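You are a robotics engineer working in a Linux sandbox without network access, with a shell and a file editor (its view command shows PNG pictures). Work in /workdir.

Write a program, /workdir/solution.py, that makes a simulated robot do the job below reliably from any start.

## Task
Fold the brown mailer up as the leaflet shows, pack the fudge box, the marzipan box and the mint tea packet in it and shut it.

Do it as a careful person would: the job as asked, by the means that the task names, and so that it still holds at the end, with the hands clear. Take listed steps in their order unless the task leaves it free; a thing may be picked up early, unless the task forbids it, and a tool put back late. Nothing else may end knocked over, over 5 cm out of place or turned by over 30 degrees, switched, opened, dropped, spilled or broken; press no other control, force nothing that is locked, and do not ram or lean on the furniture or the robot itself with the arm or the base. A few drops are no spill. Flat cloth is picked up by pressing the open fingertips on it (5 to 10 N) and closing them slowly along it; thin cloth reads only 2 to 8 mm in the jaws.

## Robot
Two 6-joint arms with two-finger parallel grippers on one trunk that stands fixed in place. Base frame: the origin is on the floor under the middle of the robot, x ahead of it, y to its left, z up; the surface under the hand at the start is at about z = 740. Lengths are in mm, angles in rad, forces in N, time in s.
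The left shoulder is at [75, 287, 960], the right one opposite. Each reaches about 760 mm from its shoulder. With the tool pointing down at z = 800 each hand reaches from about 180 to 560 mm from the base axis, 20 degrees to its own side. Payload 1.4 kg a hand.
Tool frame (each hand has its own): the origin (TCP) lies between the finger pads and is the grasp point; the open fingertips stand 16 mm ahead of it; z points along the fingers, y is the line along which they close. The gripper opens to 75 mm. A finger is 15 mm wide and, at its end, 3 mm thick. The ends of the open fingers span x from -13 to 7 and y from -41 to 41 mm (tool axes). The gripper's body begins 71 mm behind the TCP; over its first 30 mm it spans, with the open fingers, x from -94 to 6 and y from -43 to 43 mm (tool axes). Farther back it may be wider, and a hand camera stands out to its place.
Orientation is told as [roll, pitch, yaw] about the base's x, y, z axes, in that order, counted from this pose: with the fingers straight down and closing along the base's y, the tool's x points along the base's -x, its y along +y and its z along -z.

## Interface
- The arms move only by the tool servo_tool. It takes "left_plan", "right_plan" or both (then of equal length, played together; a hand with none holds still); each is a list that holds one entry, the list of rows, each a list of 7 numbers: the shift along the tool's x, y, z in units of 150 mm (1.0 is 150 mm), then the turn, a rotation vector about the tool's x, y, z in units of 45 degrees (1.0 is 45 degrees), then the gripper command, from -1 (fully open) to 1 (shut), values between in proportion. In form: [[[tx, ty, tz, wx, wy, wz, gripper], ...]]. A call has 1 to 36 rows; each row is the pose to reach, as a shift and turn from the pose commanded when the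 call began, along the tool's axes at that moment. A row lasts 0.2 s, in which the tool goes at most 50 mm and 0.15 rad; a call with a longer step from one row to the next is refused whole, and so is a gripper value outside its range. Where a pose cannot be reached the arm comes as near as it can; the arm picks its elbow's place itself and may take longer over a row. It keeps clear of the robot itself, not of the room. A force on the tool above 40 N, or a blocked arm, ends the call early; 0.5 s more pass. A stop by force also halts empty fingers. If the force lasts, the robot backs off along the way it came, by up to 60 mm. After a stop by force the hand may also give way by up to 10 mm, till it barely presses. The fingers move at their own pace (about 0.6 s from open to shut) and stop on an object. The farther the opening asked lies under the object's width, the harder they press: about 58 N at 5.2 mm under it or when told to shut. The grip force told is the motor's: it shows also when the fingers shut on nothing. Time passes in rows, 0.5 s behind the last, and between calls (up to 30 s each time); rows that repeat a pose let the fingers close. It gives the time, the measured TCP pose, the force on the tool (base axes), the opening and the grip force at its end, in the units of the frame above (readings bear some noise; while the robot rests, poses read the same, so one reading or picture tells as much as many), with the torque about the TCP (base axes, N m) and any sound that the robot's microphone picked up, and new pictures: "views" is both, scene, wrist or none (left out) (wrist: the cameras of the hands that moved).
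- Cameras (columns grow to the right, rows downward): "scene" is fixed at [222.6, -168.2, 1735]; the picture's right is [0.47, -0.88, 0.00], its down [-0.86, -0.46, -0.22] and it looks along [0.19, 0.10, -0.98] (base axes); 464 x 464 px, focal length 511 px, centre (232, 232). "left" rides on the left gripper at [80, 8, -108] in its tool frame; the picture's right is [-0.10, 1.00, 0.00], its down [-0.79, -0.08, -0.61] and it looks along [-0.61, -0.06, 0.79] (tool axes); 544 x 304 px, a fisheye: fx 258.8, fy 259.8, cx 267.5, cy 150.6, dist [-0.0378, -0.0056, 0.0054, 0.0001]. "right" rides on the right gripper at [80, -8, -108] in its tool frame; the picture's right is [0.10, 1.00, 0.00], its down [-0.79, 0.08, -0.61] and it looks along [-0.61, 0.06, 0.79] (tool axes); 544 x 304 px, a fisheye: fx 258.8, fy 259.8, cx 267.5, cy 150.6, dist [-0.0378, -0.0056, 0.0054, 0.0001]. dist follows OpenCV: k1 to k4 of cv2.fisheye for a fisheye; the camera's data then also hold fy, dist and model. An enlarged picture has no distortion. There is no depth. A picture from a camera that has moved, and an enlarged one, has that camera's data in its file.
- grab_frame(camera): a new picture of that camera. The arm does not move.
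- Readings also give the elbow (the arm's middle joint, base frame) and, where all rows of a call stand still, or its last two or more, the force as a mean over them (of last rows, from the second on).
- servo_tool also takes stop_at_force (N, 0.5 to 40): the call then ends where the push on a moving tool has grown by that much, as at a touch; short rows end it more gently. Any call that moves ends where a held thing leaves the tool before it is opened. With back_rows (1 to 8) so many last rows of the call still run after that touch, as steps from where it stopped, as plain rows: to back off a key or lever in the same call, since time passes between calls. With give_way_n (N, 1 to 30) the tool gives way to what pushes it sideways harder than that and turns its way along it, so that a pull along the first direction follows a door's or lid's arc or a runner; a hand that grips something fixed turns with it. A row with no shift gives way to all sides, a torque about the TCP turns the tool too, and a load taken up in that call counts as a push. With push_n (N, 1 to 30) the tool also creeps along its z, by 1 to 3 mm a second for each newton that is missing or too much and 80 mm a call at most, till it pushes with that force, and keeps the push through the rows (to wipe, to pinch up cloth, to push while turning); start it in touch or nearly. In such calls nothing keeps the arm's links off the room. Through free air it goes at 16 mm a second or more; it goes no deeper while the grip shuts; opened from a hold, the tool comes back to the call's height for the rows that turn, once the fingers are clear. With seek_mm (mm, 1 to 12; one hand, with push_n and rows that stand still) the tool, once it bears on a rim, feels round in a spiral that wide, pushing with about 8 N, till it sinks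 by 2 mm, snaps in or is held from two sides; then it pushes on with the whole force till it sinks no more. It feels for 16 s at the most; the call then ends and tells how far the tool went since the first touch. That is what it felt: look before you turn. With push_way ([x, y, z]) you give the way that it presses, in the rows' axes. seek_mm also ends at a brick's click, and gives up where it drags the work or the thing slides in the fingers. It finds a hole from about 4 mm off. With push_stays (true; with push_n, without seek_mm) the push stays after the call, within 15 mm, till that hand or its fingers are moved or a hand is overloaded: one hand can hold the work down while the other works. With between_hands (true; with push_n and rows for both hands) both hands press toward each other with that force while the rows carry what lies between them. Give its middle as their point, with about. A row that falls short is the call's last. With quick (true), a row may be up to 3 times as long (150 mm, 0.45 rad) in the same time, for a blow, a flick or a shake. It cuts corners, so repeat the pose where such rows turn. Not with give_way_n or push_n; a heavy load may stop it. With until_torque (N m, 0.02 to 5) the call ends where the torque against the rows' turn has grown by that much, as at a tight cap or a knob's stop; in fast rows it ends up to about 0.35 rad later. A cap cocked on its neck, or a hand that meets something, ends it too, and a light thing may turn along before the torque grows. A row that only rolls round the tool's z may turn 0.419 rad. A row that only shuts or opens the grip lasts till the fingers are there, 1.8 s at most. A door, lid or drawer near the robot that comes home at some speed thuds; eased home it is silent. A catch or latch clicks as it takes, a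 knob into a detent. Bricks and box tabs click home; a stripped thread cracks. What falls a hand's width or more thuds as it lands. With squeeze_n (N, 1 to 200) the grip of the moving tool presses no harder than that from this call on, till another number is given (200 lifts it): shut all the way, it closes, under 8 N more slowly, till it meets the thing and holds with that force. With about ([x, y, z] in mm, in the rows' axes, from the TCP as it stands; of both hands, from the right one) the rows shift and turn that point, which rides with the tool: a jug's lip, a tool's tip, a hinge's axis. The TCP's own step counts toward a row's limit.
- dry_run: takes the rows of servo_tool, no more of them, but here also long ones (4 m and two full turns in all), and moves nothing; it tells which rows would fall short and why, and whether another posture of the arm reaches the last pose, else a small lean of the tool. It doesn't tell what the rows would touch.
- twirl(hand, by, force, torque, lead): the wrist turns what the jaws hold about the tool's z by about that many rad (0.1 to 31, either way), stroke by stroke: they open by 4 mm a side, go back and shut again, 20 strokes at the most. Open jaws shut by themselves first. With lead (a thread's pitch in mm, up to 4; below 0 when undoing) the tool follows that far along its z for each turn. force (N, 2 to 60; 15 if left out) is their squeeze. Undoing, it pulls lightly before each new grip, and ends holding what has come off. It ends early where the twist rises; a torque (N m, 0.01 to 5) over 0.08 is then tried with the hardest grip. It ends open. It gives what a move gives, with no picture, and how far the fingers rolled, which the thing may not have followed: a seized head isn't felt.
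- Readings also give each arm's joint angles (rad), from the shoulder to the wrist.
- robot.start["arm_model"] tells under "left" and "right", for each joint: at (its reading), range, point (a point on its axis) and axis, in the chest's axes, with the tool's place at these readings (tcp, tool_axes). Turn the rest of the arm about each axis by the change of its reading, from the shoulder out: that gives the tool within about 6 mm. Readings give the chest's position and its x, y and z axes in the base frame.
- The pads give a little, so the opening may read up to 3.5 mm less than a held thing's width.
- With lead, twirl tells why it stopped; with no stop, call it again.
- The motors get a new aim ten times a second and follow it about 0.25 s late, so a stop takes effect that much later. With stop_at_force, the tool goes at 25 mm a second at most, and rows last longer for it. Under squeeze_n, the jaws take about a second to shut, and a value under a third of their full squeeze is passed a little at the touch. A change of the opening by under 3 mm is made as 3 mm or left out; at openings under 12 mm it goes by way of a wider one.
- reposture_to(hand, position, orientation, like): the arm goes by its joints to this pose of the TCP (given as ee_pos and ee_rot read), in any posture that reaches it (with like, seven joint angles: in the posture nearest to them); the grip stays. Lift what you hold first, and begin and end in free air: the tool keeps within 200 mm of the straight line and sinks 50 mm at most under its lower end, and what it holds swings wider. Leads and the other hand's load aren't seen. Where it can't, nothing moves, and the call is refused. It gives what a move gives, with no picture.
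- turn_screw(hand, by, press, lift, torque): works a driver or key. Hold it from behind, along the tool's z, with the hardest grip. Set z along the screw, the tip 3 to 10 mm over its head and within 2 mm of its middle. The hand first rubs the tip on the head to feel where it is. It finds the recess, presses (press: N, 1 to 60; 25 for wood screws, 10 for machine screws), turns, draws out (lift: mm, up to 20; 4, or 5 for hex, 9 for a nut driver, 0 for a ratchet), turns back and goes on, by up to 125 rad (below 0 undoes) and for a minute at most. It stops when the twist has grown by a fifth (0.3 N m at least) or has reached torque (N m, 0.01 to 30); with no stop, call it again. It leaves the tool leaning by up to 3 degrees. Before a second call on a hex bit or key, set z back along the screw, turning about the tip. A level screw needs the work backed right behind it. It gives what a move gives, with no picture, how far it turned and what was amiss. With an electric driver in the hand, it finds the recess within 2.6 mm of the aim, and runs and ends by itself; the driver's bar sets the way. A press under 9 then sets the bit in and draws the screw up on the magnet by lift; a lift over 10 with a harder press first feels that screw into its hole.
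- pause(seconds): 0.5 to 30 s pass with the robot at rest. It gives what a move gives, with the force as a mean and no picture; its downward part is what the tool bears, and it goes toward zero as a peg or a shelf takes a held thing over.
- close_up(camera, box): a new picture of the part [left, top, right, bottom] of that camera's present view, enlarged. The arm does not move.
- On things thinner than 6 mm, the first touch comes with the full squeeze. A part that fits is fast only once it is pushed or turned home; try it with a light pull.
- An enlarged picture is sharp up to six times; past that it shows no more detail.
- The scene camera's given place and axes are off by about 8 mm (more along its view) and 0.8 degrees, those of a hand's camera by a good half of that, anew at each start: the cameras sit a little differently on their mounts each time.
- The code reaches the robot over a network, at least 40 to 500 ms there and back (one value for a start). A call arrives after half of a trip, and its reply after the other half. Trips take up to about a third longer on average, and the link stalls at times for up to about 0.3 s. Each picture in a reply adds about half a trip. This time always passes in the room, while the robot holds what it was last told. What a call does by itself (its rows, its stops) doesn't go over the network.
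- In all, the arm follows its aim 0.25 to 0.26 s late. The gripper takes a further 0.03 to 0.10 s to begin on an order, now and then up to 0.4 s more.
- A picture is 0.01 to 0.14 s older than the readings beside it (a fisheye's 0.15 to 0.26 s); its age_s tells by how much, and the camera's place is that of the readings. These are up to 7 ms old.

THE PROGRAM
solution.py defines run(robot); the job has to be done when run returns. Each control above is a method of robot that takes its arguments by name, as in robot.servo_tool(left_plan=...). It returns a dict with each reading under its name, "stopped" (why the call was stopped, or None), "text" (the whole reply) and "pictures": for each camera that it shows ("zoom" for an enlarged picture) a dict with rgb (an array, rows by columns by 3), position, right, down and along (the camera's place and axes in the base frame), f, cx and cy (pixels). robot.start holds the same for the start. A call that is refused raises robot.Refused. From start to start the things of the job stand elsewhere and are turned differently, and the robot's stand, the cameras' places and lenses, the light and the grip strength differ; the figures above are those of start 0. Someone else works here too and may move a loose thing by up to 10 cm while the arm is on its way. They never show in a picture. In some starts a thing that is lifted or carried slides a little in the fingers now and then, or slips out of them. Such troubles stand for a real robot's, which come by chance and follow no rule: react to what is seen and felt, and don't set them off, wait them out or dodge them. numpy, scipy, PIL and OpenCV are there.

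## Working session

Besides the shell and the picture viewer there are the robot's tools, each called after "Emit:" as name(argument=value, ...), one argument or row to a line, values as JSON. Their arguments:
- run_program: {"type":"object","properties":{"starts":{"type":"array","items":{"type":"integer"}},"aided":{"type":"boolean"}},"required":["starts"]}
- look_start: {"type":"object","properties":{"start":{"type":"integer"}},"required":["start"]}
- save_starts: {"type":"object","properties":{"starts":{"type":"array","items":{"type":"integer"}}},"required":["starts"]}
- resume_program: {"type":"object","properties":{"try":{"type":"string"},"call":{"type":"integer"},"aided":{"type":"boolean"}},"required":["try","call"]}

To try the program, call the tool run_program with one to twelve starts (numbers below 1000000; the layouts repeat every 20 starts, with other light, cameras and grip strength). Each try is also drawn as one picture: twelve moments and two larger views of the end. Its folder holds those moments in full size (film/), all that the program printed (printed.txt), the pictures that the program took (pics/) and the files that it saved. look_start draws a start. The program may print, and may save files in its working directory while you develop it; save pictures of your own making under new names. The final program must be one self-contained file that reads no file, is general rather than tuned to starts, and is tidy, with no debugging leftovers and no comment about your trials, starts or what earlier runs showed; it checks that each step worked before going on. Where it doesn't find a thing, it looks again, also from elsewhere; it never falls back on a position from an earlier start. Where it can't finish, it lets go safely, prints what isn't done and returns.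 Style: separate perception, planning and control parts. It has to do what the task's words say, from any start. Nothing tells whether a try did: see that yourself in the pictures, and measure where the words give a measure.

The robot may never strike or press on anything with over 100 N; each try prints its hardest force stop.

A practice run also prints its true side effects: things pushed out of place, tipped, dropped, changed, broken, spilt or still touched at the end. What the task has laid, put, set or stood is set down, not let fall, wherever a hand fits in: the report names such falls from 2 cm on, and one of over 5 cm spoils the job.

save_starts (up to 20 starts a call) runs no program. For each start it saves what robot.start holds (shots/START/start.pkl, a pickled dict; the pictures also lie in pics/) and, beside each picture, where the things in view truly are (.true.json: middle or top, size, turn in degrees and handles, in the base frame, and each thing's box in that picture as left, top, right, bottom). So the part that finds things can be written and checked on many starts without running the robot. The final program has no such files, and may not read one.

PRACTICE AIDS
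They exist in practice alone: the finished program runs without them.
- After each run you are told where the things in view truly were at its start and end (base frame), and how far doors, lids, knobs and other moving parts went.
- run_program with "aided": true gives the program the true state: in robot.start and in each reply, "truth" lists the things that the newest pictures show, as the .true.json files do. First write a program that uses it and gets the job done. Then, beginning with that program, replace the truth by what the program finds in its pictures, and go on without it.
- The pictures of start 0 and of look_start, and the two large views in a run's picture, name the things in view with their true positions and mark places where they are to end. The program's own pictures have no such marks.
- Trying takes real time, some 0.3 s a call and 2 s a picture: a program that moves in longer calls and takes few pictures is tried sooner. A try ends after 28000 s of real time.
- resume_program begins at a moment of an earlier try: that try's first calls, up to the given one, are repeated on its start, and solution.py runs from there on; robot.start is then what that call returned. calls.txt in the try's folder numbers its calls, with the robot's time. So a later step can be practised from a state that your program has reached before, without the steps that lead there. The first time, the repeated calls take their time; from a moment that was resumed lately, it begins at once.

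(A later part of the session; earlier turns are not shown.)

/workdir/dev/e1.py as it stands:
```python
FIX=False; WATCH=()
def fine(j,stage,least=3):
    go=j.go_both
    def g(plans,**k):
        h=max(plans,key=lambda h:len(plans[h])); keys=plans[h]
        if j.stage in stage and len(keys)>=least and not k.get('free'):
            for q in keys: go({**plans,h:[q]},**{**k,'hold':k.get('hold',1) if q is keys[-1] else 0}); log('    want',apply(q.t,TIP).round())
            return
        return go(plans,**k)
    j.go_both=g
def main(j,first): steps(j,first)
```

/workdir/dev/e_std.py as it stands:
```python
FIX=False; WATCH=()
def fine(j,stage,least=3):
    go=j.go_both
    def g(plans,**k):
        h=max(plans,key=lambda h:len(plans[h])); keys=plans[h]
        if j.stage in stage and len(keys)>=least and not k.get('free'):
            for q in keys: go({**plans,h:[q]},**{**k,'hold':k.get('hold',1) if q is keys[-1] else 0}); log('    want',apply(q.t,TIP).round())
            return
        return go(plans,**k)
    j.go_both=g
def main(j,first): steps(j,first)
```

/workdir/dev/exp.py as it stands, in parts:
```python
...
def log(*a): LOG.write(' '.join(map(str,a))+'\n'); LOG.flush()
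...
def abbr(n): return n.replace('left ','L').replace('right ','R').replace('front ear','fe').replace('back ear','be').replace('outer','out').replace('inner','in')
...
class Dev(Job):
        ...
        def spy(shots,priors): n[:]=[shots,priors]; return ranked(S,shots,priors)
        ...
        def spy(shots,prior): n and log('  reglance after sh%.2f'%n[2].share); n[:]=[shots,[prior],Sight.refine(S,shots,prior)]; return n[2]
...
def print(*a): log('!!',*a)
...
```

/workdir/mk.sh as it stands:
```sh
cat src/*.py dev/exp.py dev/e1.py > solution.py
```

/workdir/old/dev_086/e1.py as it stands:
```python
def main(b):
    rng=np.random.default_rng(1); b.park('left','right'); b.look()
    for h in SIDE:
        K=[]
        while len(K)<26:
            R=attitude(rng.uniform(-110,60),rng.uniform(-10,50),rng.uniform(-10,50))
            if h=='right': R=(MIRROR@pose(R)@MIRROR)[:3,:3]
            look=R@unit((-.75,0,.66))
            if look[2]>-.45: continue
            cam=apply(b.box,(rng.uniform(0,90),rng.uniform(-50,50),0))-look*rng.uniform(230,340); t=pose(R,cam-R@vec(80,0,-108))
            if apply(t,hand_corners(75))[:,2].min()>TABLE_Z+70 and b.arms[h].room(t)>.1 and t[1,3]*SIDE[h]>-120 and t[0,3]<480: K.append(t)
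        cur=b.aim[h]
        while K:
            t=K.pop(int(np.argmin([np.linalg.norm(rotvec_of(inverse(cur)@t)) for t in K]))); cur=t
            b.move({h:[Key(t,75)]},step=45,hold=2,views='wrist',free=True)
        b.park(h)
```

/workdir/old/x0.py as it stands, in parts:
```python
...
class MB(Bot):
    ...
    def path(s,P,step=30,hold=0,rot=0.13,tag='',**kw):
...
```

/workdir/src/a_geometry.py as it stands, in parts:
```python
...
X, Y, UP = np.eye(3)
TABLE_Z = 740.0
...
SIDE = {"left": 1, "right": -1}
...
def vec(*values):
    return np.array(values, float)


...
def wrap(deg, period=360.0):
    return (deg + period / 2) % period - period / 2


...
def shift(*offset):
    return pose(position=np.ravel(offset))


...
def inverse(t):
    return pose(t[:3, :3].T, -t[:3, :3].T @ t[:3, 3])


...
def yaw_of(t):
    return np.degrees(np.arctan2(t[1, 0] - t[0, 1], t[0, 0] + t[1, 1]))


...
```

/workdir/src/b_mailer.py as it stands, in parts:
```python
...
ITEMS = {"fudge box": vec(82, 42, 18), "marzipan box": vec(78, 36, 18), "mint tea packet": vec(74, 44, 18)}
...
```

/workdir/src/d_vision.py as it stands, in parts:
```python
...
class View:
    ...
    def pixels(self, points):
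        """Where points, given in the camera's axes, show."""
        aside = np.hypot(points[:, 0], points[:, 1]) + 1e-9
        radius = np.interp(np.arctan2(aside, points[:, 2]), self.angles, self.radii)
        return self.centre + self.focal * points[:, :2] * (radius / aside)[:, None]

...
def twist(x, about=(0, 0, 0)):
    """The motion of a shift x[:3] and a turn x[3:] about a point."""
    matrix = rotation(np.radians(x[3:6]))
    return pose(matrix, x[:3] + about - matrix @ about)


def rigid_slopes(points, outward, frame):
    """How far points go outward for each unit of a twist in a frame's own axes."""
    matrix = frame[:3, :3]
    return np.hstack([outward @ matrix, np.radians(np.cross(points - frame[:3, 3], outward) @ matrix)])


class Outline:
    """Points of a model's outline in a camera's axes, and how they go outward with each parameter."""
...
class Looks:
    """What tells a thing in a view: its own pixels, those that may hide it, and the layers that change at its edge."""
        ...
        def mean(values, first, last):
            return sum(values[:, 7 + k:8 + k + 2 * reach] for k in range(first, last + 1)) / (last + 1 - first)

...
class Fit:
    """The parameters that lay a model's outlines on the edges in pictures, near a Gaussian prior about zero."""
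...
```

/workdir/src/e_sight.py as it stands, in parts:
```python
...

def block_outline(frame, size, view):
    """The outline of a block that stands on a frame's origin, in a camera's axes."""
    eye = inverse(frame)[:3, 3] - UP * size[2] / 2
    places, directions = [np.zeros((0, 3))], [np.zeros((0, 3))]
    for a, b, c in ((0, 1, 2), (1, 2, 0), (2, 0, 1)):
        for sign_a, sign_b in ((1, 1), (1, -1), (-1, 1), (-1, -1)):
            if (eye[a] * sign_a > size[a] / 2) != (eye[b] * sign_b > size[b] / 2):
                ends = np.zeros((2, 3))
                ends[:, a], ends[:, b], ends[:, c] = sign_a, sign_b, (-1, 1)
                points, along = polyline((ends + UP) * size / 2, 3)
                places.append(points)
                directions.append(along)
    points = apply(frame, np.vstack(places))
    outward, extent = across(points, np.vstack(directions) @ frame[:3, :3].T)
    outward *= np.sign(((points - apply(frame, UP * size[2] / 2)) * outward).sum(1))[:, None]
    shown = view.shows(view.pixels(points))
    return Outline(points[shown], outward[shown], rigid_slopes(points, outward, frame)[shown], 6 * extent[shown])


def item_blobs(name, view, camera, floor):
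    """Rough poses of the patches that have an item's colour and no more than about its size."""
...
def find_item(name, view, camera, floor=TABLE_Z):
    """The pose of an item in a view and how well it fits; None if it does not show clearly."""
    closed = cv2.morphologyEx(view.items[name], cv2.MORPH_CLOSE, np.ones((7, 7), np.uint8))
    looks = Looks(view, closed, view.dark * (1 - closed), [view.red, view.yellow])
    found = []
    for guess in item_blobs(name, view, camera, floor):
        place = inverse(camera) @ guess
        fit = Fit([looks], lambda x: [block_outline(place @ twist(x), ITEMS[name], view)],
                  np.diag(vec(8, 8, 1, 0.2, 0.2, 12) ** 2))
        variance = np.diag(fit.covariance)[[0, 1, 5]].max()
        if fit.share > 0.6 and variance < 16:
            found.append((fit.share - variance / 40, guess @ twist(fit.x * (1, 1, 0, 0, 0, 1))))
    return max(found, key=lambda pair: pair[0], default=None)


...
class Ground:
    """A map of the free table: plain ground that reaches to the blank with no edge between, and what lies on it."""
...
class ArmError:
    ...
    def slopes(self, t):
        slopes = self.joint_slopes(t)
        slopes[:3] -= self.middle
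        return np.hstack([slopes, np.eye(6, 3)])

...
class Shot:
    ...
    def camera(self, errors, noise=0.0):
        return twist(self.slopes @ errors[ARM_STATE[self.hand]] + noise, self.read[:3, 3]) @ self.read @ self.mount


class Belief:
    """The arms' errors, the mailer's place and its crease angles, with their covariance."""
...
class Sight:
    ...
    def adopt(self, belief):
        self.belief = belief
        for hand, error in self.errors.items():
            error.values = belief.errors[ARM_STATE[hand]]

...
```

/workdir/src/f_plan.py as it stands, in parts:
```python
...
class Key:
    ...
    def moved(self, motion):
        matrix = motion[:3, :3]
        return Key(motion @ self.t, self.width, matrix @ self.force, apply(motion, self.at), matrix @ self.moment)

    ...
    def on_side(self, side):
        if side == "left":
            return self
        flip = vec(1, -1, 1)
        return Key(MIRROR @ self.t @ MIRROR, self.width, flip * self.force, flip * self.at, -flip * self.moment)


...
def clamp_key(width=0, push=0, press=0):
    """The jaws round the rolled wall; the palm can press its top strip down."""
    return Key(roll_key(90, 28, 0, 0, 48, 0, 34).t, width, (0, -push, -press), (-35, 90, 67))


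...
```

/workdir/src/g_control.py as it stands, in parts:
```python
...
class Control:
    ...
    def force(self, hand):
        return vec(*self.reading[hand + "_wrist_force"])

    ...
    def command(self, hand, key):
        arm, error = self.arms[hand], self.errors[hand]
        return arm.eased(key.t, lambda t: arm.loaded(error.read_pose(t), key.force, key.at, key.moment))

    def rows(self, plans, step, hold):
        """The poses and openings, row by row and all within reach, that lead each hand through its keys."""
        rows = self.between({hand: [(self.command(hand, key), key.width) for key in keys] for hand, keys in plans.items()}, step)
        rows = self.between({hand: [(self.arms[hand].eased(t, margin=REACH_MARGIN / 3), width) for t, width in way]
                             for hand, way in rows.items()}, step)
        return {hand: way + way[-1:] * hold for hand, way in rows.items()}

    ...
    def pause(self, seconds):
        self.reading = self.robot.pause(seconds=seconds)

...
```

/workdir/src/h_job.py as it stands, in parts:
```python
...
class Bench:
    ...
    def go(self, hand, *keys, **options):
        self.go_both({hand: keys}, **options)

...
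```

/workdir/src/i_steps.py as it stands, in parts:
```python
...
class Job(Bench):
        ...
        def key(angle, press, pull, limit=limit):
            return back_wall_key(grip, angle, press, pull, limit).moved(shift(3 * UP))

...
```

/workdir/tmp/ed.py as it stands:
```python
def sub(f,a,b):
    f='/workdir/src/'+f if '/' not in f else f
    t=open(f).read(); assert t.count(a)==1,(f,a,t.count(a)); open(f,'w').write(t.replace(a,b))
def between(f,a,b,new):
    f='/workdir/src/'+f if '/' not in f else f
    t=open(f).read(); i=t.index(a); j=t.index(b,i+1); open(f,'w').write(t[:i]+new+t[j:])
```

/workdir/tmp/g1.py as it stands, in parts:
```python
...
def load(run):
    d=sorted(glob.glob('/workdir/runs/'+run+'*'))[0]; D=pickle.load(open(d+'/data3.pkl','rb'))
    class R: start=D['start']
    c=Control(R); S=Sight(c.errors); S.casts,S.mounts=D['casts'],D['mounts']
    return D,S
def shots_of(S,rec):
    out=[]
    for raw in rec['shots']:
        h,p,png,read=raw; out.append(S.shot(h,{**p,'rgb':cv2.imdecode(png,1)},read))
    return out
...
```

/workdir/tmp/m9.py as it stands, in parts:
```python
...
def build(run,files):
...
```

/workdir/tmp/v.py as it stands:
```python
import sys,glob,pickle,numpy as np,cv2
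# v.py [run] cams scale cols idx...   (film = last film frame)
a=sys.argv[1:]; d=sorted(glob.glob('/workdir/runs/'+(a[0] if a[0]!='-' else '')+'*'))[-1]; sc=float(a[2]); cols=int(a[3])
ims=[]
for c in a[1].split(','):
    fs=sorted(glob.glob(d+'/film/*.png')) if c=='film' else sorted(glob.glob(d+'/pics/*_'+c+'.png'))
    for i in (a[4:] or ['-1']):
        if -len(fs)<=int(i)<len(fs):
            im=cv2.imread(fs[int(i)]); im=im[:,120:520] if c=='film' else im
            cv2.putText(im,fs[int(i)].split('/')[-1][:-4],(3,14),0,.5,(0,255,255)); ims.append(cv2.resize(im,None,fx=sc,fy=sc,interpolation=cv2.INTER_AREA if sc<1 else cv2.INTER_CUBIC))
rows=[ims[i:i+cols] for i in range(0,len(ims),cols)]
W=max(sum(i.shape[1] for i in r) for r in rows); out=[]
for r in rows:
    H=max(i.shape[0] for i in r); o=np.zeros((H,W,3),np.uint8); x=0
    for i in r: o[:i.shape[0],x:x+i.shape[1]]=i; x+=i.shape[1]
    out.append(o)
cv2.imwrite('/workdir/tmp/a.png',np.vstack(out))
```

```bash
cd /workdir && cat > tmp/m9b.py <<'EOF'
exec(open('/workdir/tmp/m9.py').read().split("if __name__=='__main__':\n    S,b,shs")[0])
S,b,shs=build('145_start9',['010_right','012_right','015_right'])
name='mint tea packet'; rows=[]
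for sh in shs:
    view=sh.view; camera=sh.camera(b.errors)
    closed = cv2.morphologyEx(view.items[name], cv2.MORPH_CLOSE, np.ones((7, 7), np.uint8))
    looks = Looks(view, closed, view.dark * (1 - closed), [view.red, view.yellow])
    im=cv2.resize(view.rgb[...,::-1],None,fx=4,fy=4,interpolation=cv2.INTER_CUBIC); c=None
    for guess,col in zip(item_blobs(name,view,camera,TABLE_Z),((0,0,255),(255,255,0),(255,0,255),(0,255,255))):
        place = inverse(camera) @ guess
        fit = Fit([looks], lambda x: [block_outline(place @ twist(x), ITEMS[name], view)], np.diag(vec(8, 8, 1, 0.2, 0.2, 12) ** 2))
        print(guess[:2,3],yaw_of(guess),fit.x,fit.share,fit.support,fit.against,np.diag(fit.covariance)[[0,1,5]])
        P=view.pixels(fit.outlines[0].points); c=P.mean(0)*4
        for p in P: cv2.circle(im,tuple(int(x*4+1.5) for x in p),1,col,-1)
    x,y=int(c[0]),max(int(c[1]),150); rows.append(im[y-150:y+150,x-180:x+180])
cv2.imwrite('tmp/a.png',np.hstack(rows))
EOF
python3 tmp/m9b.py; ls runs/146_start22; sed -n 1,400p runs/146_start22/calls.txt | cut -c1-150 | sed -n '1,5p;100,104p'
```

```text
[ 581.29 -216.26] 4.271210193634033 [-0.12 -0.54  0.    0.    0.   -0.18] 0.0 0.0 26.863523691927085 [ 63.17  49.49 120.69]
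[ 581.29 -216.26] 94.27121019363405 [-1.67 -2.71 -0.02  0.    0.   -0.34] 0.5644366705476946 17.143744241990717 12.22944930929907 [1.65 1.75 6.74]
[ 581.89 -213.63] 3.3020048141479488 [-0.33 -2.63  0.02  0.    0.    0.3 ] 0.040703054197325145 1.5714758363036148 36.03682684008096 [54.01 11.67 58.81]
[ 581.89 -213.63] 93.30200481414795 [-2.58 -2.4  -0.06  0.   -0.    0.4 ] 0.5410824208409953 21.10418284924527 16.89945511120333 [0.99 1.32 4.75]
[ 582.97 -217.62] 3.374441623687744 [-0.13 -0.34 -0.    0.    0.    0.  ] 0.0 0.0 31.022943029657718 [ 63.48  53.76 127.7 ]
[ 582.97 -217.62] 93.37444162368774 [ 1.59 -2.81 -0.05  0.    0.    0.11] 0.5047574088452219 17.19647302228208 15.872314717998881 [1.5  1.84 7.19]
calls.txt
film
film.png
pics
printed.txt
solution.py
1 2.1 s servo_tool
2 4.3 s servo_tool
3 7.6 s servo_tool
4 10.0 s servo_tool
5 14.5 s servo_tool
100 278.4 s servo_tool
101 280.2 s servo_tool
102 282.0 s servo_tool
103 283.1 s servo_tool
104 286.1 s servo_tool
```

View /workdir/tmp/a.png

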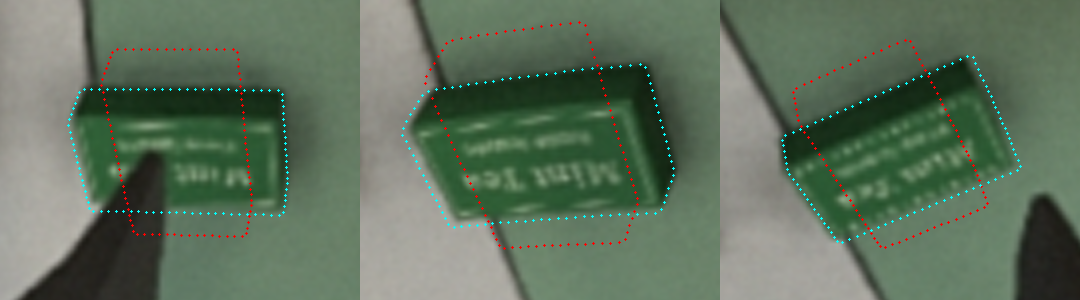

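```bash
cd /workdir && cp src/e_sight.py tmp/e_old.py && cp src/d_vision.py tmp/d_old.py && python3 - <<'EOF'
import sys; sys.path.insert(0,'tmp')
from ed import *
sub('src/d_vision.py','''def block_outline(frame, size, view):
    """The outline of a block that stands on a frame's origin, in a camera's axes."""''','''def block_outline(frame, size, view, swell):
    """The outline of a block that stands on a frame's origin, in a camera's axes; blur makes it swell or shrink."""''') if 'def block_outline' in open('src/d_vision.py').read() else None
EOF
grep -n "def block_outline" src/*.py; sed -n 1,12p src/e_sight.py; tail -8 src/d_vision.py
```

```text
src/e_sight.py:5:def block_outline(frame, size, view):


# ---------------------------------------------------------------- perception: the items

def block_outline(frame, size, view):
    """The outline of a block that stands on a frame's origin, in a camera's axes."""
    eye = inverse(frame)[:3, 3] - UP * size[2] / 2
    places, directions = [np.zeros((0, 3))], [np.zeros((0, 3))]
    for a, b, c in ((0, 1, 2), (1, 2, 0), (2, 0, 1)):
        for sign_a, sign_b in ((1, 1), (1, -1), (-1, 1), (-1, -1)):
            if (eye[a] * sign_a > size[a] / 2) != (eye[b] * sign_b > size[b] / 2):
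                ends = np.zeros((2, 3))
        before[RIM_PANEL[shown], np.arange(len(shown))] = np.inf
        clear = (before.min(0) > -5) & (behind.min(0) > 9)
        rim, outward, panels, extent = (values[shown[clear]] for values in (rim, outward, RIM_PANEL, extent))
        pivots = np.array([apply(frame, panel.crease) for frame, panel in zip(self.frames, PANELS.values())])
        axes = np.array([frame[:3, :3] @ panel.axis for frame, panel in zip(self.frames, PANELS.values())])
        swings = np.einsum("nkj,kj->nk", np.cross(rim[:, None] - pivots, outward[:, None]), axes)
        slopes = np.hstack([rigid_slopes(rim, outward, self.place), np.radians(swings) * MOVED_BY[panels]])
        return Outline(rim, outward, slopes, 5 * extent, np.isfinite(behind.min(0)[clear]))
```

```bash
cd /workdir && python3 - <<'EOF'
import sys; sys.path.insert(0,'tmp')
from ed import *
f='src/e_sight.py'
sub(f,'''def block_outline(frame, size, view):
    """The outline of a block that stands on a frame's origin, in a camera's axes."""''','''def block_outline(frame, size, view, swell):
    """The outline of a block that stands on a frame's origin, in a camera's axes; blur makes it swell or shrink."""''')
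sub(f,'''    return Outline(points[shown], outward[shown], rigid_slopes(points, outward, frame)[shown], 6 * extent[shown])''',
'''    slopes = np.column_stack([rigid_slopes(points, outward, frame), np.ones(len(points))])
    return Outline((points + swell * outward)[shown], outward[shown], slopes[shown], 6 * extent[shown])''')
sub(f,'''        fit = Fit([looks], lambda x: [block_outline(place @ twist(x), ITEMS[name], view)],
                  np.diag(vec(8, 8, 1, 0.2, 0.2, 12) ** 2))''','''        fit = Fit([looks], lambda x: [block_outline(place @ twist(x), ITEMS[name], view, x[6])],
                  np.diag(vec(8, 8, 1, 0.2, 0.2, 12, 1.2) ** 2))''')
sub(f,'guess @ twist(fit.x * (1, 1, 0, 0, 0, 1))','guess @ twist(fit.x[:6] * (1, 1, 0, 0, 0, 1))')
EOF
cat > tmp/m10.py <<'EOF'
import sys; sys.path.insert(0,'/workdir/tmp')
exec(open('/workdir/tmp/g1.py').read().split("if __name__")[0])
new=find_item
G=dict(globals()); exec(open('/workdir/tmp/e_old.py').read(),G); old=G['find_item']
res={'old':[],'new':[]}
for d in sorted(glob.glob('/workdir/runs/139_*')+glob.glob('/workdir/runs/145_*')+glob.glob('/workdir/runs/147_*')):
    D,S=load(d.split('/')[-1]); recs=[r for r in D['data'] if r['stage']<=9 and r['kind']=='survey']
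    for r in recs[::5]:
        err=r['priors'][0][0]
        for sh in shots_of(S,r)[:4]:
            cam=sh.camera(err)
            for name in ITEMS:
                t=r['items'].get(name)
                for k,f in (('old',old),('new',new)):
                    o=f(name,sh.view,cam)
                    if o and t: res[k].append((np.hypot(*(o[1][:2,3]-t['centre'][:2])),abs(wrap(yaw_of(o[1])-t['yaw'],180)),o[0]))
                    if o and t and res[k][-1][0]>15: print(k,d[-12:],r['stage'],name,np.array(res[k][-1]),o[1][:2,3],t['centre'])
for k,v in res.items():
    v=np.array(v); print(k,len(v),np.percentile(v[:,0],(50,90,99)),np.percentile(v[:,1],(50,90,99)),np.percentile(v[:,2],(5,50)))
EOF
python3 - <<'EOF'
exec(open('/workdir/tmp/m9.py').read().split("if __name__=='__main__':\n    S,b,shs")[0])
S,b,shs=build('145_start9',['010_right','012_right','015_right'])
for sh in shs:
    o=find_item('mint tea packet',sh.view,sh.camera(b.errors)); print(o and (o[0],o[1][:2,3]))
EOF
timeout 500 python3 tmp/m10.py
```

```text
(np.float64(0.8055704814073366), array([ 582.16, -215.98]))
(np.float64(0.8873004545325351), array([ 582.63, -214.01]))
(np.float64(0.8606231018464005), array([ 583.84, -217.46]))
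old 70 [ 4.57  8.79 12.23] [0.65 1.58 2.77] [0.46 0.69]
new 75 [ 4.21  8.11 11.22] [0.46 1.18 2.32] [0.54 0.82]
```

View /workdir/runs/146_start22/film.png

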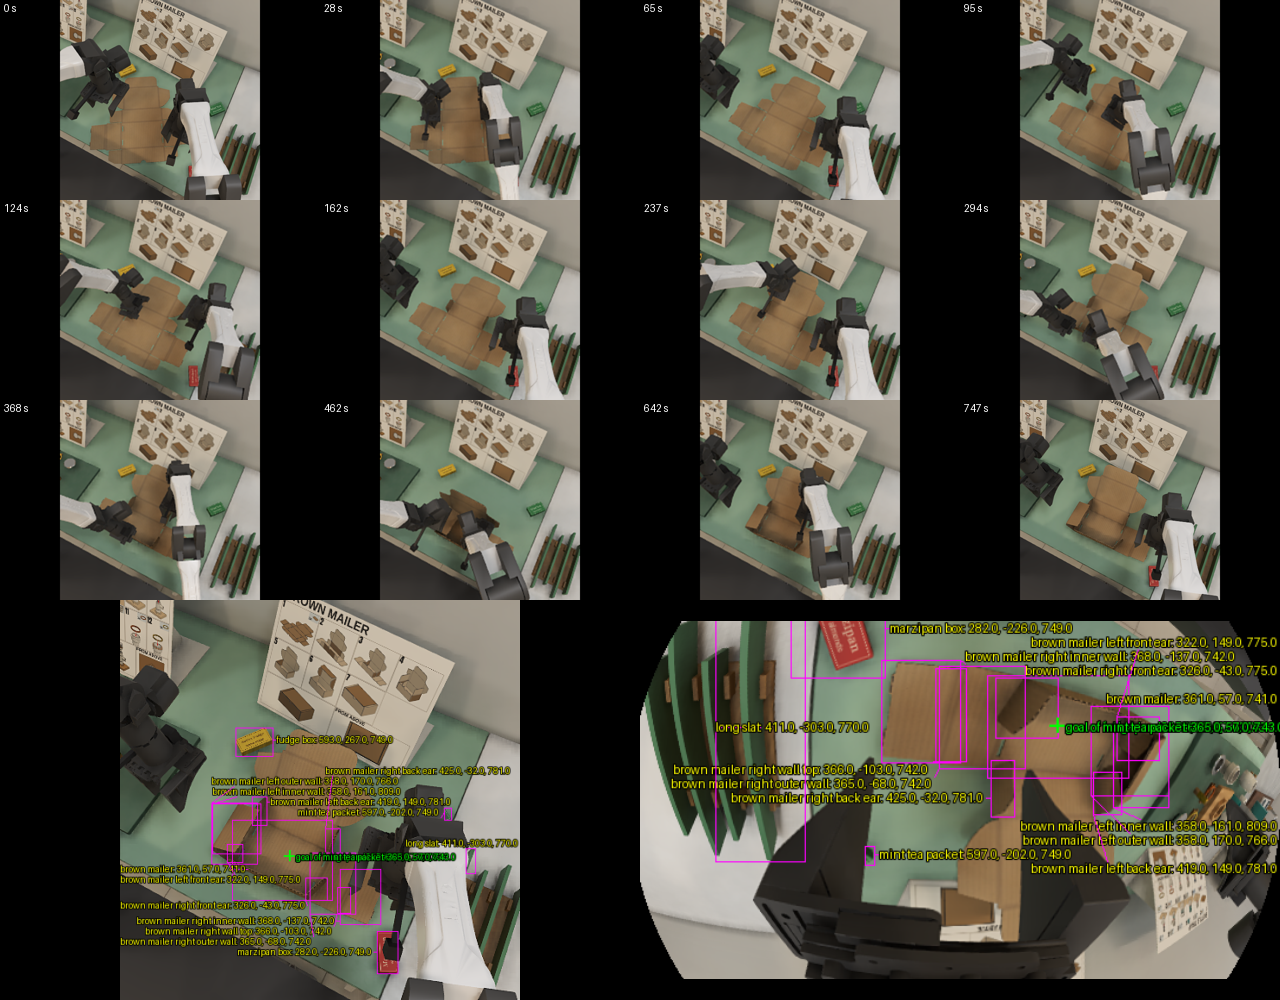

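```bash
cd /workdir && cat lg sm; for r in runs/139_* runs/145_* runs/147_*; do echo $r $(awk '/^== 8/{p=1} /^== 10/{p=0} p' $r/log.txt | grep -c SURVEY) $(awk '/^== 8/{p=1} /^== 10/{p=0} p' $r/log.txt | grep '^!!' | cut -c1-110); done; ./lg 147_start22 170 8-8
```

```text
#!/bin/bash
# lg RUN [width] [s]   s = summary lines only
for d in $(ls -d /workdir/runs/${1:-$(ls /workdir/runs | tail -1 | cut -c1-3)}*); do echo "--- ${d##*/}"; python3 - $d ${2:-150} "$3" <<'Q'
import sys,re
d=sys.argv[1]; t=open(d+'/log.txt').read()
calls={}
try:
    for l in open(d+'/calls.txt'):
        w=l.split()
        if len(w)>3 and w[0].isdigit(): calls.setdefault(w[1],w[0])
except Exception: pass
t=re.sub(r' +',' ',t).replace('[ ','[').replace(' ]',']').replace('. ',' ').replace('.]',']').replace('-0 ','0 ').replace('-0]','0]')
c=''; on=True; rng=re.match(r'(\d+)-(\d+)',sys.argv[3])
for l in t.split('\n'):
    m=re.match(r'#(\d+\.\d) ',l)
    if l.startswith('== ') and rng: on=int(rng[1])<=int(l.split()[1])<=int(rng[2])
    if m:
        c=calls[min(calls,key=lambda k:abs(float(k)-float(m[1])))] if calls else m[1]
        l=c+l[m.end()-1:]
    if l.startswith('SURVEY'): l='S@'+c+l[6:]
    if sys.argv[3]=='s' and (m or l.startswith(' glance')): continue
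    if l.strip() and on: print(l[:int(sys.argv[2])].rstrip())
Q
done
#!/bin/bash
# compact summary: per stage number of surveys and the last result; all !! lines
for d in $(ls -d /workdir/runs/${1:-$(ls /workdir/runs | tail -1 | cut -c1-3)}*); do /workdir/lg ${d##*/} 130 s | python3 -c "
import sys,re
o=[]
for l in sys.stdin:
    l=l.rstrip()
    if l.startswith('=='): o.append('\n['+l.split()[1]+']')
    elif l.startswith('S@'):
        w=l.split(); o.append(w[0][1:]+('' if w[1]=='n2' else w[1])+('' if float(w[2][2:])>.85 else w[2])+' '+' '.join(x.split('~')[0] for x in w[3:] if '=' in x or ':' in x))
    elif l.startswith(('fetch','CAL',' ','resume','<')): continue
    elif l.startswith('END'): o.append('\n'+l[:40])
    elif l.startswith('!!'): o.append('\n  '+re.sub(r'stopped in|the force on the tool passed its|\(the read.*','',l)[:110]+'\n  ')
    else: o.append(l[:60])
t=' '.join(o); t=re.sub(r'\n(\[\d+\])',r' \1',t); print(re.sub(' +',' ',t))
"; done
runs/139_start1 3 !! rolling the left wall: stopped in row 2 (left hand): the force on the tool passed its limit at 42 N (the re
runs/139_start13 2
runs/139_start14 2
runs/139_start16 2
runs/139_start2 2
runs/139_start5 2
runs/145_start11 2 !! rolling the right wall: a pose is out of reach
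runs/145_start15 3
runs/145_start17 2
runs/145_start18 5 !! ing['clock'],shots=[getattr(sh,'raw',None) for sh in shots],priors=[(p.errors,p.box,p.angles,p.covariance)
runs/145_start19 2
runs/145_start6 2
runs/145_start8 3
runs/145_start9 0
runs/147_start22 3
--- 147_start22
== 8 roll the first side wall
128 R[62 -87 94] F[1 1 1] w30
 glance sh0.90/66 [-3 -2 0] d[1 2]-0.4
129 R[66 -88 45] F[-5 -5 2] w30
130 R[64 -89 43] F[-6 -3 0] w2 M[363 60]1
131 R[28 -94 33] F[-6 -2 24] w2 M[362 60]1 back=69
EASED r 0.01 hold_back_wall 1861
132 R[6 -95 18] F[0 -1 21] w2 M[361 59]1 Rbe=89 back=92 lid=-5
EASED r 0.01 hold_back_wall 1862
133 R[6 -95 18] F[2 -2 22] w2
134 L[28 246 21] F[-1 1 3] w0
135 R[11 -100 21] F[-6 2 19] w2 M[362 58]1 t8 Rout=8
136 L[26 213 17] F[5 3 -4] w0
137 R[10 -94 21] F[-5 -5 19] w2 Lin=4 Lout=8 Ltop=4 M[362 60]1 Rout=1 Rwing=-2
138 L[0 88 75] F[-1 4 5] w60 Lfe=90 Lin=13 Lout=90 Ltop=29 M[362 59]1
139 L[25 88 18] F[-13 2 25] w23 Lin=101 Ltop=70 M[368 59]-2 Rbe=86
140 L[27 88 20] F[1 -1 -1] w8/53 Lin=114 Ltop=66 M[369 59]-2
141 L[27 88 20] F[3 -2 1] w9/14
142 L[26 88 19] F[-2 1 12] w9/14
143 L[26 90 19] F[-1 -1 11] w9/14
144 L[25 89 18] F[-2 1 20] w9/14
145 L[25 89 17] F[-8 5 30] w9/14 Lin=111 Ltop=69
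146 L[24 90 16] F[-3 1 31] w9/14
147 L[23 91 14] F[-3 1 34] w9/14 Lin=110 Ltop=70
148 L[28 89 21] F[2 -3 -2] w9/53
149 L[-35 92 82] F[1 -1 -3] w30 Lfe=84 Lin=70 Lout=54 Ltop=41 M[367 59]-1
150 R[30 -92 37] F[-4 -4 0] w2 Lin=71 M[372 61]1 t4 Rbe=89 back=78
151 R[-4 -92 119] F[0 -1 -3] w30 M[368 61]1
152 L[-38 213 172] F[-5 -1 -3] w75 R[-40 -211 176] F[-5 0 -2] w75 Lin=67 Lout=52
153 L[2 180 211] F[-1 1 -3] w75 R[-1 -180 213] F[-3 -2 -3] w75
154 L[15 209 243] F[2 -1 0] w75 R[12 -210 244] F[-3 0 -3] w75
155 L[-38 212 175] F[1 1 2] w75 R[-44 -212 174] F[-5 -1 -2] w75
S@155 n6 sh0.89 Lout=52~0.7 d[-2 1]0.1 Ltop:53/40 Lin:53/67 lid:0/-5 back:45/78
156 R[49 -90 96] F[0 1 2] w30 back=46 lid=-2
 glance sh0.92/75 [-4 0 0] d[1 1]0.2 Ltop:54/40 Lin:52/67
157 R[49 -89 45] F[-1 -1 2] w30
158 R[50 -89 45] F[-4 -3 4] w2 M[368 61]2
159 R[15 -93 25] F[-2 -1 23] w2 M[370 62]0 back=85
160 R[8 -93 20] F[6 2 22] w2 back=91
161 R[8 -92 20] F[1 -2 22] w2
162 L[29 246 20] F[-1 1 2] w0
163 R[12 -100 23] F[-3 2 20] w2 M[370 61]0 t8 Rbe=87 Rout=8 back=88
164 L[25 213 17] F[4 3 -4] w0
165 R[13 -92 24] F[-6 -6 22] w2 M[370 63]0 Rout=1
166 L[-1 86 76] F[0 2 3] w60 Lfe=88 Lout=80 M[372 61]0
167 L[24 89 16] F[-12 4 24] w23 Lfe=92 Lin=98 Lout=90 Ltop=73 M[378 62]-2
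168 L[25 89 20] F[1 3 1] w9/53 Lfe=90 Lin=113 Ltop=67 M[378 61]-2
169 L[25 89 19] F[-1 3 0] w9/13
170 L[24 90 18] F[4 -2 8] w9/13
171 L[24 90 18] F[0 0 15] w9/13 Lin=111 Ltop=70
172 L[24 90 17] F[-3 3 20] w9/14
173 L[24 91 17] F[-5 1 27] w9/14 Lin=106 Ltop=75 back=90
174 L[24 91 17] F[-10 3 27] w9/15 Lin=103 Ltop=78
175 L[23 92 14] F[-5 2 30] w9/14 Lin=100 Ltop=80 {'heard': 'click, click'}
176 L[22 93 12] F[-7 -1 30] w9/14 Lin=99 Ltop=82
177 L[22 93 11] F[-9 0 36] w9/15
178 L[25 91 20] F[0 -2 -3] w9/53 M[377 61]-2 t1
179 L[-39 93 79] F[2 0 -3] w30 M[377 61]-2 front=88
180 R[-34 -92 99] F[3 4 -2] w30
181 L[-34 213 172] F[-6 -1 -2] w75 R[-43 -211 174] F[-6 -2 -3] w75
S@181 n2 sh0.92 Lout=92~1.6 d[-4 0]0.2
```

```bash
cd /workdir && ./lg 139_start1 150 8-9 | head -75 | grep -v "^ glance" | awk '/^--- 139_start1[0-9]/{exit} 1' | head -42; ./lg 145_start15 150 8-9 | grep -v "^ glance"| head -80
```

```text
--- 139_start1
== 8 roll the first side wall
151 R[65 -92 93] F[0 1 3] w31
152 R[66 -90 43] F[-1 -1 2] w31
153 R[66 -90 42] F[5 2 4] w2
154 R[29 -93 32] F[-4 -2 24] w2 M[369 29]-1 back=72
EASED r -0.02 hold_back_wall 1847
155 R[11 -95 18] F[0 -1 21] w2 Rwing=-2 back=92 lid=-4
EASED r -0.02 hold_back_wall 1848
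156 R[11 -95 19] F[1 0 20] w2
157 L[30 247 20] F[-2 -2 2] w0
158 R[11 -101 19] F[3 3 16] w2 M[369 27]-2 t10 Rout=10
159 L[28 212 17] F[4 3 -4] w0
160 R[13 -93 21] F[-1 -3 18] w2 Lin=4 Lout=8 Ltop=4 M[369 28]-2 Rbe=87 Rout=1
161 L[2 88 75] F[0 4 3] w60 Lfe=90 Lin=24 Lout=90 Ltop=21 Lwing=-7 M[368 27]-1
162 L[26 85 20] F[-4 0 7] w23 row 18 (left hand): the held thing left the tool; the comman Lin=126 Ltop=40 M[375 27]-5 Rbe=84
163 L[27 86 20] F[-10 -1 12] w22 R[14 -96 21] F[0 -7 23] w2
164 L[27 90 21] F[0 0 0] w8/58 Lin=123 Ltop=56 M[374 28]-4
165 L[27 91 21] F[-1 0 0] w9/14 Lin=121 Ltop=58
166 L[26 91 20] F[-2 1 2] w9/14
167 L[26 91 19] F[-1 0 7] w9/14
168 L[26 92 19] F[-5 0 13] w9/14
169 L[25 92 18] F[-2 1 19] w9/15 Lin=120 Ltop=60
170 L[25 92 18] F[-9 3 28] w9/14
171 L[25 93 16] F[-9 2 28] w9/15
172 L[23 94 13] F[-8 1 33] w9/14 Lin=117 Ltop=63
173 L[27 91 21] F[-4 2 -1] w9/58
174 L[-36 93 81] F[0 1 -4] w30 Lin=102 Ltop=54
175 R[27 -92 33] F[-4 -3 2] w2 Lfe=83 Lin=76 Lout=56 Ltop=36 M[374 32]-3 t1 Rbe=86 back=80
176 R[-13 -91 109] F[1 1 -4] w30 M[372 32]-3
177 L[-40 213 175] F[-2 -1 0] w75 R[-41 -212 174] F[-4 -1 -2] w75 Lin=72 Lout=52
178 L[1 180 213] F[2 0 0] w75 R[0 -180 214] F[1 0 -1] w75 Lwing=-1
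179 L[12 210 243] F[0 0 -2] w75 R[13 -209 244] F[-2 -1 -2] w75
180 L[-41 213 176] F[-2 2 3] w75 R[-42 -213 175] F[0 -1 2] w75
S@180 n6 sh0.73 Lout=51~0.7 d[-3 5]0.0 Ltop:54/36 Lin:54/72 back:44/80
181 R[47 -91 95] F[0 1 2] w30 back=47 lid=-1
182 R[51 -90 44] F[-1 2 2] w30
183 R[52 -90 43] F[-5 -4 0] w2 M[374 34]-4 Rbe=88
184 R[19 -92 25] F[2 1 16] w2 M[374 35]-4 back=85
185 R[13 -92 19] F[2 2 23] w2 M[374 35]-4 t1 back=92 lid=-3
186 R[13 -92 19] F[2 1 23] w2
187 L[28 247 20] F[-1 1 3] w0 M[374 34]-5 t1
--- 145_start15
== 8 roll the first side wall
139 L[-65 59 76] F[-1 1 2] w36
140 L[-64 31 28] F[-2 4 2] w36
141 L[-62 30 28] F[-3 3 5] w2 M[366 73]0
142 L[-62 29 29] F[-1 2 0] w2 M[368 72]0
143 L[-66 32 26] F[0 2 20] w2 M[368 72]-1
144 L[-67 33 25] F[-2 2 22] w2
145 R[64 -92 90] F[-6 -4 1] w30
146 R[57 -89 38] F[-9 -7 2] w30
147 R[55 -90 37] F[8 5 1] w2
148 R[24 -92 16] F[1 -3 22] w2 back=81
149 R[24 -92 16] F[2 -2 23] w2
150 R[46 -91 33] F[-6 -4 5] w2 M[369 72]0 back=46
151 R[38 -91 95] F[0 0 -3] w34 back=40
152 L[-72 63 82] F[0 -1 -3] w34
153 L[-41 209 172] F[-5 -1 -1] w75 R[-36 -212 173] F[3 2 1] w75
S@153 n2 sh0.92 back=38~0.7 d[-2 -2]-0.1
154 R[55 -91 98] F[0 1 2] w29
155 R[55 -90 45] F[-1 0 2] w29
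156 R[54 -90 44] F[-3 -3 4] w2 M[368 73]0
157 R[19 -94 27] F[-1 -1 22] w2 M[369 74]0 back=80
158 R[9 -95 18] F[5 0 22] w2 M[369 73]-1 Rbe=87 back=91
159 R[8 -94 18] F[4 -2 23] w2
160 L[28 246 20] F[0 1 3] w0
161 R[14 -100 22] F[-3 2 17] w2 M[369 72]-1 t8 Rout=8 back=88
162 L[27 213 17] F[2 2 -2] w0
163 R[13 -93 22] F[-5 -5 18] w2 Lin=4 Lout=9 Ltop=4 M[369 74]-1 Rout=1
164 L[1 86 77] F[-1 3 5] w60 Lbe=90 Lfe=90 Lin=12 Lout=90 Ltop=32 M[366 72]1
165 L[24 86 16] F[-17 6 28] w23/7 Lin=86 Ltop=80 M[378 72]-4 Rbe=84
166 L[25 88 20] F[-2 6 6] w9/40 Lin=110 Ltop=70 M[378 71]-4
167 L[25 90 20] F[-1 1 3] w9/12
168 L[25 90 19] F[-6 4 13] w9/13 Lin=105 Ltop=75
169 L[25 90 18] F[-7 4 18] w9/14 Lin=101 Ltop=80 back=90 {'heard': 'click, click'}
170 L[25 91 17] F[-12 6 21] w9/13
171 L[25 91 16] F[-12 3 29] w9/14 Lin=95 Ltop=86
172 L[24 91 14] F[-15 2 31] w9/14 Lin=91 Ltop=90
173 L[27 91 19] F[-2 -1 0] w9/51
174 L[-36 91 80] F[0 1 -3] w30 M[378 72]-4 front=88
175 R[-35 -94 95] F[4 5 -2] w30
176 L[-41 211 171] F[-5 -1 -1] w75 R[-38 -214 175] F[-4 -1 -1] w74
S@176 n2 sh0.88 Lout=92~1.7 d[-3 -3]0.0 Ltop:83/89 Rbe:89/85 Lin:96/90
== 9 roll the second side wall
177 L[32 89 95] F[0 0 3] w40
178 L[32 90 24] F[0 0 5] w40
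179 L[33 90 25] F[-1 1 2] w9/51 M[378 71]-4
180 R[29 -249 21] F[-1 -1 2] w0
181 L[28 95 19] F[-10 0 23] w9/51 M[379 74]-4 t8
182 R[28 -210 22] F[2 0 -1] w0
183 L[30 88 20] F[-4 1 22] w9/51 M[380 72]-4 Rin=5 Rout=10 Rtop=6
184 R[3 -88 80] F[-3 -6 4] w60 M[379 73]-4 Rbe=90 Rfe=90 Rin=13 Rout=90 Rtop=27
185 R[26 -83 25] F[-13 -3 20] w25/15 M[390 75]0 Rin=60 Rtop=99
186 R[28 -88 27] F[-7 -2 7] w9/51 M[390 77]1 Rin=107 Rtop=73 back=88
187 R[28 -89 27] F[-5 4 5] w9/12
188 R[27 -89 26] F[-10 -5 11] w9/12
189 R[27 -89 25] F[-9 1 14] w9/13 Rin=104 Rtop=77
190 R[27 -89 23] F[-9 -3 16] w10/13 Rin=100 Rtop=80 {'heard': 'click, click'}
191 R[28 -89 21] F[-9 -3 16] w10/13
192 R[28 -89 19] F[-8 -4 17] w10/14
193 R[28 -89 19] F[-5 0 16] w10/13
194 R[28 -87 23] F[-3 0 -8] w9/51 M[390 77]0
195 R[-35 -89 84] F[1 0 -4] w30 M[388 77]-1
196 L[-33 90 77] F[3 0 -3] w30 M[388 76]-1
197 L[-59 211 172] F[-5 -1 -2] w75 R[-34 -214 174] F[-5 -1 -1] w75
S@197 n2 sh0.87 Rout=92~1.6 d[-1 -2]-0.6
```

```bash
cd /workdir && awk '{printf "%s:%.1f%s ", $1, $2-p, ($4=="servo_tool"?"":"*"); p=$2}' runs/146_start22/calls.txt | cut -d' ' -f120-; echo; python3 - <<'EOF'
import json,glob
o=[]
for f in sorted(glob.glob('/workdir/runs/146_start22/pics/*_left.json')):
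    j=json.load(open(f)); o.append(f.split('/')[-1][:3])
print(o, j.keys())
EOF
```

```text
120:2.6 121:7.8 122:1.4 123:3.7 124:2.4 125:3.9 126:4.7 127:1.8 128:2.0 129:1.1 130:2.6 131:1.6 132:2.3 133:1.7* 134:0.1* 135:1.8 136:1.8 137:5.2 138:2.3 139:1.4 140:3.8 141:7.2 142:1.8 143:1.8 144:1.6 145:2.4 146:1.7 147:2.2 148:1.8* 149:0.1* 150:2.4 151:2.2 152:3.6 153:3.5 154:1.8 155:1.8 156:4.3 157:3.2 158:1.5 159:2.4 160:1.4 161:1.6 162:1.0 163:4.1 164:3.7 165:2.9 166:2.2 167:1.4 168:1.0 169:1.1 170:1.0 171:1.0 172:1.0 173:1.1 174:1.0 175:2.3 176:1.4 177:2.5 178:2.4 179:6.3 180:8.4 181:10.1 182:2.2 183:1.8 184:1.8 185:4.2 186:3.1 187:1.4 188:2.7 189:1.2 190:1.4 191:1.0 192:4.3 193:2.2 194:2.4 195:1.5 196:2.4 197:2.7 198:3.4 199:1.8 200:1.8 201:4.6 202:3.1 203:1.4 204:2.7 205:1.2 206:1.4 207:1.1 208:4.0 209:2.1 210:3.9 211:2.2 212:1.4 213:1.1 214:1.0 215:1.0 216:1.0 217:1.5 218:2.2 219:2.5 220:2.4 221:2.4 222:5.5 223:1.9 224:1.8 225:4.5 226:3.0 227:1.5 228:2.6 229:1.3 230:1.4 231:1.0 232:4.0 233:2.8 234:2.6 235:2.7 236:2.2 237:1.4 238:1.0 239:1.1 240:1.0 241:1.0 242:1.1 243:1.0 244:1.0 245:1.6 246:2.5 247:2.4 248:2.5 249:2.4 250:3.5 251:1.7 252:1.9 253:4.4 254:3.0 255:1.5 256:2.6 257:1.3 258:1.4 259:1.0 260:4.0 261:2.8 262:3.7 263:2.3 264:1.4 265:1.0 266:1.1 267:1.0 268:1.0 269:1.0 270:1.0 271:1.1 272:1.6 273:2.5 274:2.4 275:2.5 276:2.4 277:3.4 278:1.8 279:1.8 280:4.7 281:3.0 282:1.5 283:2.6 284:1.3 285:1.5 286:1.0 287:4.0 288:4.3 289:2.2 290:1.4 291:1.1 292:1.0 293:1.0 294:1.1 295:1.0 296:1.4 297:2.3 298:2.4 299:2.5 300:2.4 301:2.4 

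['000', '001', '002', '003', '005', '006', '008', '018', '025', '035', '042', '051', '052', '067', '068', '081', '083', '097', '099', '113', '114', '118', '119', '129', '137', '144', '146', '160', '161', '176', '177', '189', '218', '219', '220', '239', '265', '294', '323', '348'] dict_keys(['position', 'right', 'down', 'along', 'f', 'cx', 'cy', 'fy', 'dist', 'model', 'age_s'])
```

```bash
cd /workdir && cp dev/e1.py dev/e_std.py && cat > dev/e_mid.py <<'EOF'
def mid_restore(j,run,stage,hand):
    """State of another try on the same start; the hand is taken to be commanded to the clamp key."""
    st=[s for s in pickle.load(open(glob.glob('/workdir/runs/'+run+'/state3.pkl')[0],'rb')) if s['stage']<=stage][-1]
    S=j.sight; S.adopt(Belief(*st['belief'])); S.items=st['items']; S.casts=st['casts']; S.mounts=st['mounts']
    S.ground=Ground.__new__(Ground); S.ground.free=st['ground']
    for k,v in st['extra'].items(): setattr(j,k,v)
    j.control.pause(0.5); j.frame=j.spy.tbox; c=j.control
    c.aim[hand]=c.command(hand,clamp_key().on_side(hand).moved(j.frame)); c.opening={h:0 for h in SIDE}
    log({abbr(k):round(v) for k,v in j.spy.ang.items()})
def run(robot):
    j=Dev(robot)
    try: main(j)
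    except Exception: log('!!',traceback.format_exc()[-400:])
EOF
cat dev/e_std.py dev/e_mid.py > dev/e1.py; cat >> dev/e1.py <<'EOF'
def main(j):
    hand='left'; mid_restore(j,'147_start22',7,hand); j.stage=8
    for depth in range(1,9):
        j.go(hand, clamp_key(press=min(3 * depth, 24)).moved(shift(-depth * UP)))
        if np.linalg.norm(j.control.force(hand))>31: break
    for k in range(3): j.control.pause(2)
    j.control.robot.grab_frame(camera='right'); j.control.robot.grab_frame(camera='left');j.control.robot.grab_frame(camera='scene')
    log({abbr(k):round(v,1) for k,v in j.spy.ang.items()})
EOF
sh mk.sh
```

```text
(no output)
```

Emit:
resume_program(
  try="146_start22",
  call=212,
  aided=true,
)

```text
start 22: the program ran to its end; ended at 579 s after 11 calls; force stops 2, the hardest at 44 N; side effects: gift box right back ear is still touched; gift box left side is still touched; gift box left inner is still touched; gift box right dust is still touched; gift box left roll is still touched; picture: runs/148_start22/film.png
truly, at the start (base frame, mm): brown mailer middle [343.0, 41.0, 741.0], turned -59.0 degrees; fudge box middle [593.0, 267.0, 749.0], turned -36.0 degrees; brown mailer inside top [346.0, 43.0, 743.0], turned -59.0 degrees; marzipan box middle [282.0, -226.0, 749.0], turned 26.0 degrees; mint tea packet middle [597.0, -202.0, 749.0], turned -40.0 degrees; brown mailer right front ear middle [326.0, -104.0, 741.0], turned to -0.0 degrees (shut 90.0, open 0.0); brown mailer right outer wall middle [407.0, -66.0, 741.0], turned to -0.0 degrees (shut 90.0, open 0.0); brown mailer right wall top middle [425.0, -96.0, 741.0], turned to 0.0 degrees (shut 90.0, open 0.0); brown mailer left outer wall middle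 [279.0, 148.0, 741.0], turned to -0.0 degrees (shut 90.0, open 0.0); brown mailer right inner wall middle [442.0, -126.0, 741.0], turned to 0.0 degrees (shut 90.0, open 0.0); brown mailer left wall top middle [261.0, 178.0, 741.0], turned to 0.0 degrees (shut 90.0, open 0.0); brown mailer front wall middle [265.0, -5.0, 741.0], turned to 0.0 degrees (shut 90.0, open 0.0); brown mailer left back ear middle [360.0, 187.0, 741.0], turned to 0.0 degrees (shut 90.0, open 0.0); brown mailer left inner wall middle [243.0, 208.0, 741.0], turned to 0.0 degrees (shut 90.0, open 0.0); brown mailer left front ear middle [207.0, 95.0, 741.0], turned to -0.0 degrees (shut 90.0, open 0.0); long slat middle [411.0, -303.0, 770.0], turned -180.0 degrees
truly, at the end (base frame, mm): brown mailer middle [353.0, 52.0, 741.0], turned -89.0 degrees; fudge box middle [593.0, 267.0, 749.0], turned -36.0 degrees; brown mailer inside top [357.0, 52.0, 743.0], turned -89.0 degrees; marzipan box middle [282.0, -226.0, 749.0], turned 26.0 degrees; mint tea packet middle [597.0, -202.0, 749.0], turned -40.0 degrees; brown mailer left outer wall middle [351.0, 145.0, 773.0], turned to 90.1 degrees (shut 90.0, open 0.0); brown mailer left inner wall middle [351.0, 139.0, 776.0], turned to 112.8 degrees (shut 90.0, open 0.0); brown mailer right back ear middle [386.0, -39.0, 771.0], turned to 86.9 degrees (shut 90.0, open 0.0); brown mailer left wall top middle [351.0, 142.0, 806.0], turned to 67.1 degrees (shut 90.0, open 0.0); brown mailer right outer wall middle [355.0, -73.0, 742.0], turned to 0.6 degrees (shut 90.0, open 0.0); brown mailer left front ear middle [314.0, 142.0, 775.0], turned to 89.7 degrees (shut 90.0, open 0.0); brown mailer right front ear middle [316.0, -48.0, 775.0], turned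 to 69.0 degrees (shut 90.0, open 0.0); brown mailer right wall top middle [355.0, -108.0, 742.0], turned to 0.1 degrees (shut 90.0, open 0.0); brown mailer back wall middle [411.0, 53.0, 773.0], turned to 91.4 degrees (shut 90.0, open 0.0); brown mailer right lid wing middle [414.0, -52.0, 863.0], turned to -1.9 degrees (shut 90.0, open 0.0); brown mailer left lid wing middle [410.0, 159.0, 863.0], turned to -1.5 degrees (shut 90.0, open 0.0)
truly, parts that move: brown mailer right front ear turns from 90 (shut) to 0 (open) degrees: -0 at the start, -14.6 to 144.1 on the way, 69 at the end; brown mailer right outer wall turns from 90 (shut) to 0 (open) degrees: -0 at the start, -0 to 8.5 on the way, 0.6 at the end; brown mailer right wall top turns from 90 (shut) to 0 (open) degrees: 0 at the start, 0 to 0.1 on the way, 0.1 at the end; brown mailer left outer wall turns from 90 (shut) to 0 (open) degrees: -0 at the start, -0 to 90.6 on the way, 90.1 at the end; brown mailer right inner wall turns from 90 (shut) to 0 (open) degrees: 0 at the start, 0 to 0 on the way, -0 at the end; brown mailer left wall top turns from 90 (shut) to 0 (open) degrees: 0 at the start, 0 to 67.1 on the way, 67.1 at the end; brown mailer front wall turns from 90 (shut) to 0 (open) degrees: 0 at the start, 0 to 143.3 on the way, 81.4 at the end; brown mailer left back ear turns from 90 (shut) to 0 (open) degrees: 0 at the start, 0 to 152.7 on the way, 89.7 at the end
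```

```bash
cd /workdir && ./lg "" 260; python3 tmp/v.py - left,right,scene 1.3 2
```

```text
--- 148_start22
213
{'Lout': 90, 'Lin': 121, 'Lbe': 90, 'Rbe': 87, 'Ltop': 59, 'Rout': 1, 'Lfe': 90, 'Rfe': 69, 'Rtop': 0, 'back': 91, 'Rwing': -2}
214 L[21 94 20] F[-6 4 1] w9/14
215 L[20 94 19] F[-5 1 14] w9/14
216 L[20 94 19] F[-9 2 20] w9/14 Lin=120 Ltop=60
217 L[19 94 17] F[-9 2 31] w9/14
218 Lin=115 Ltop=64
219 Ltop=66
220 Lin=113
 grab
 grab
 grab
{'Lout': 90.1, 'Lin': 112.9, 'Lbe': 89.7, 'Rbe': 86.9, 'Ltop': 67.1, 'Rout': 0.6, 'Lfe': 89.7, 'Rfe': 69.0, 'Rtop': 0.1, 'back': 91.4, 'Rwing': -1.9, 'Lwing': -1.5}
```

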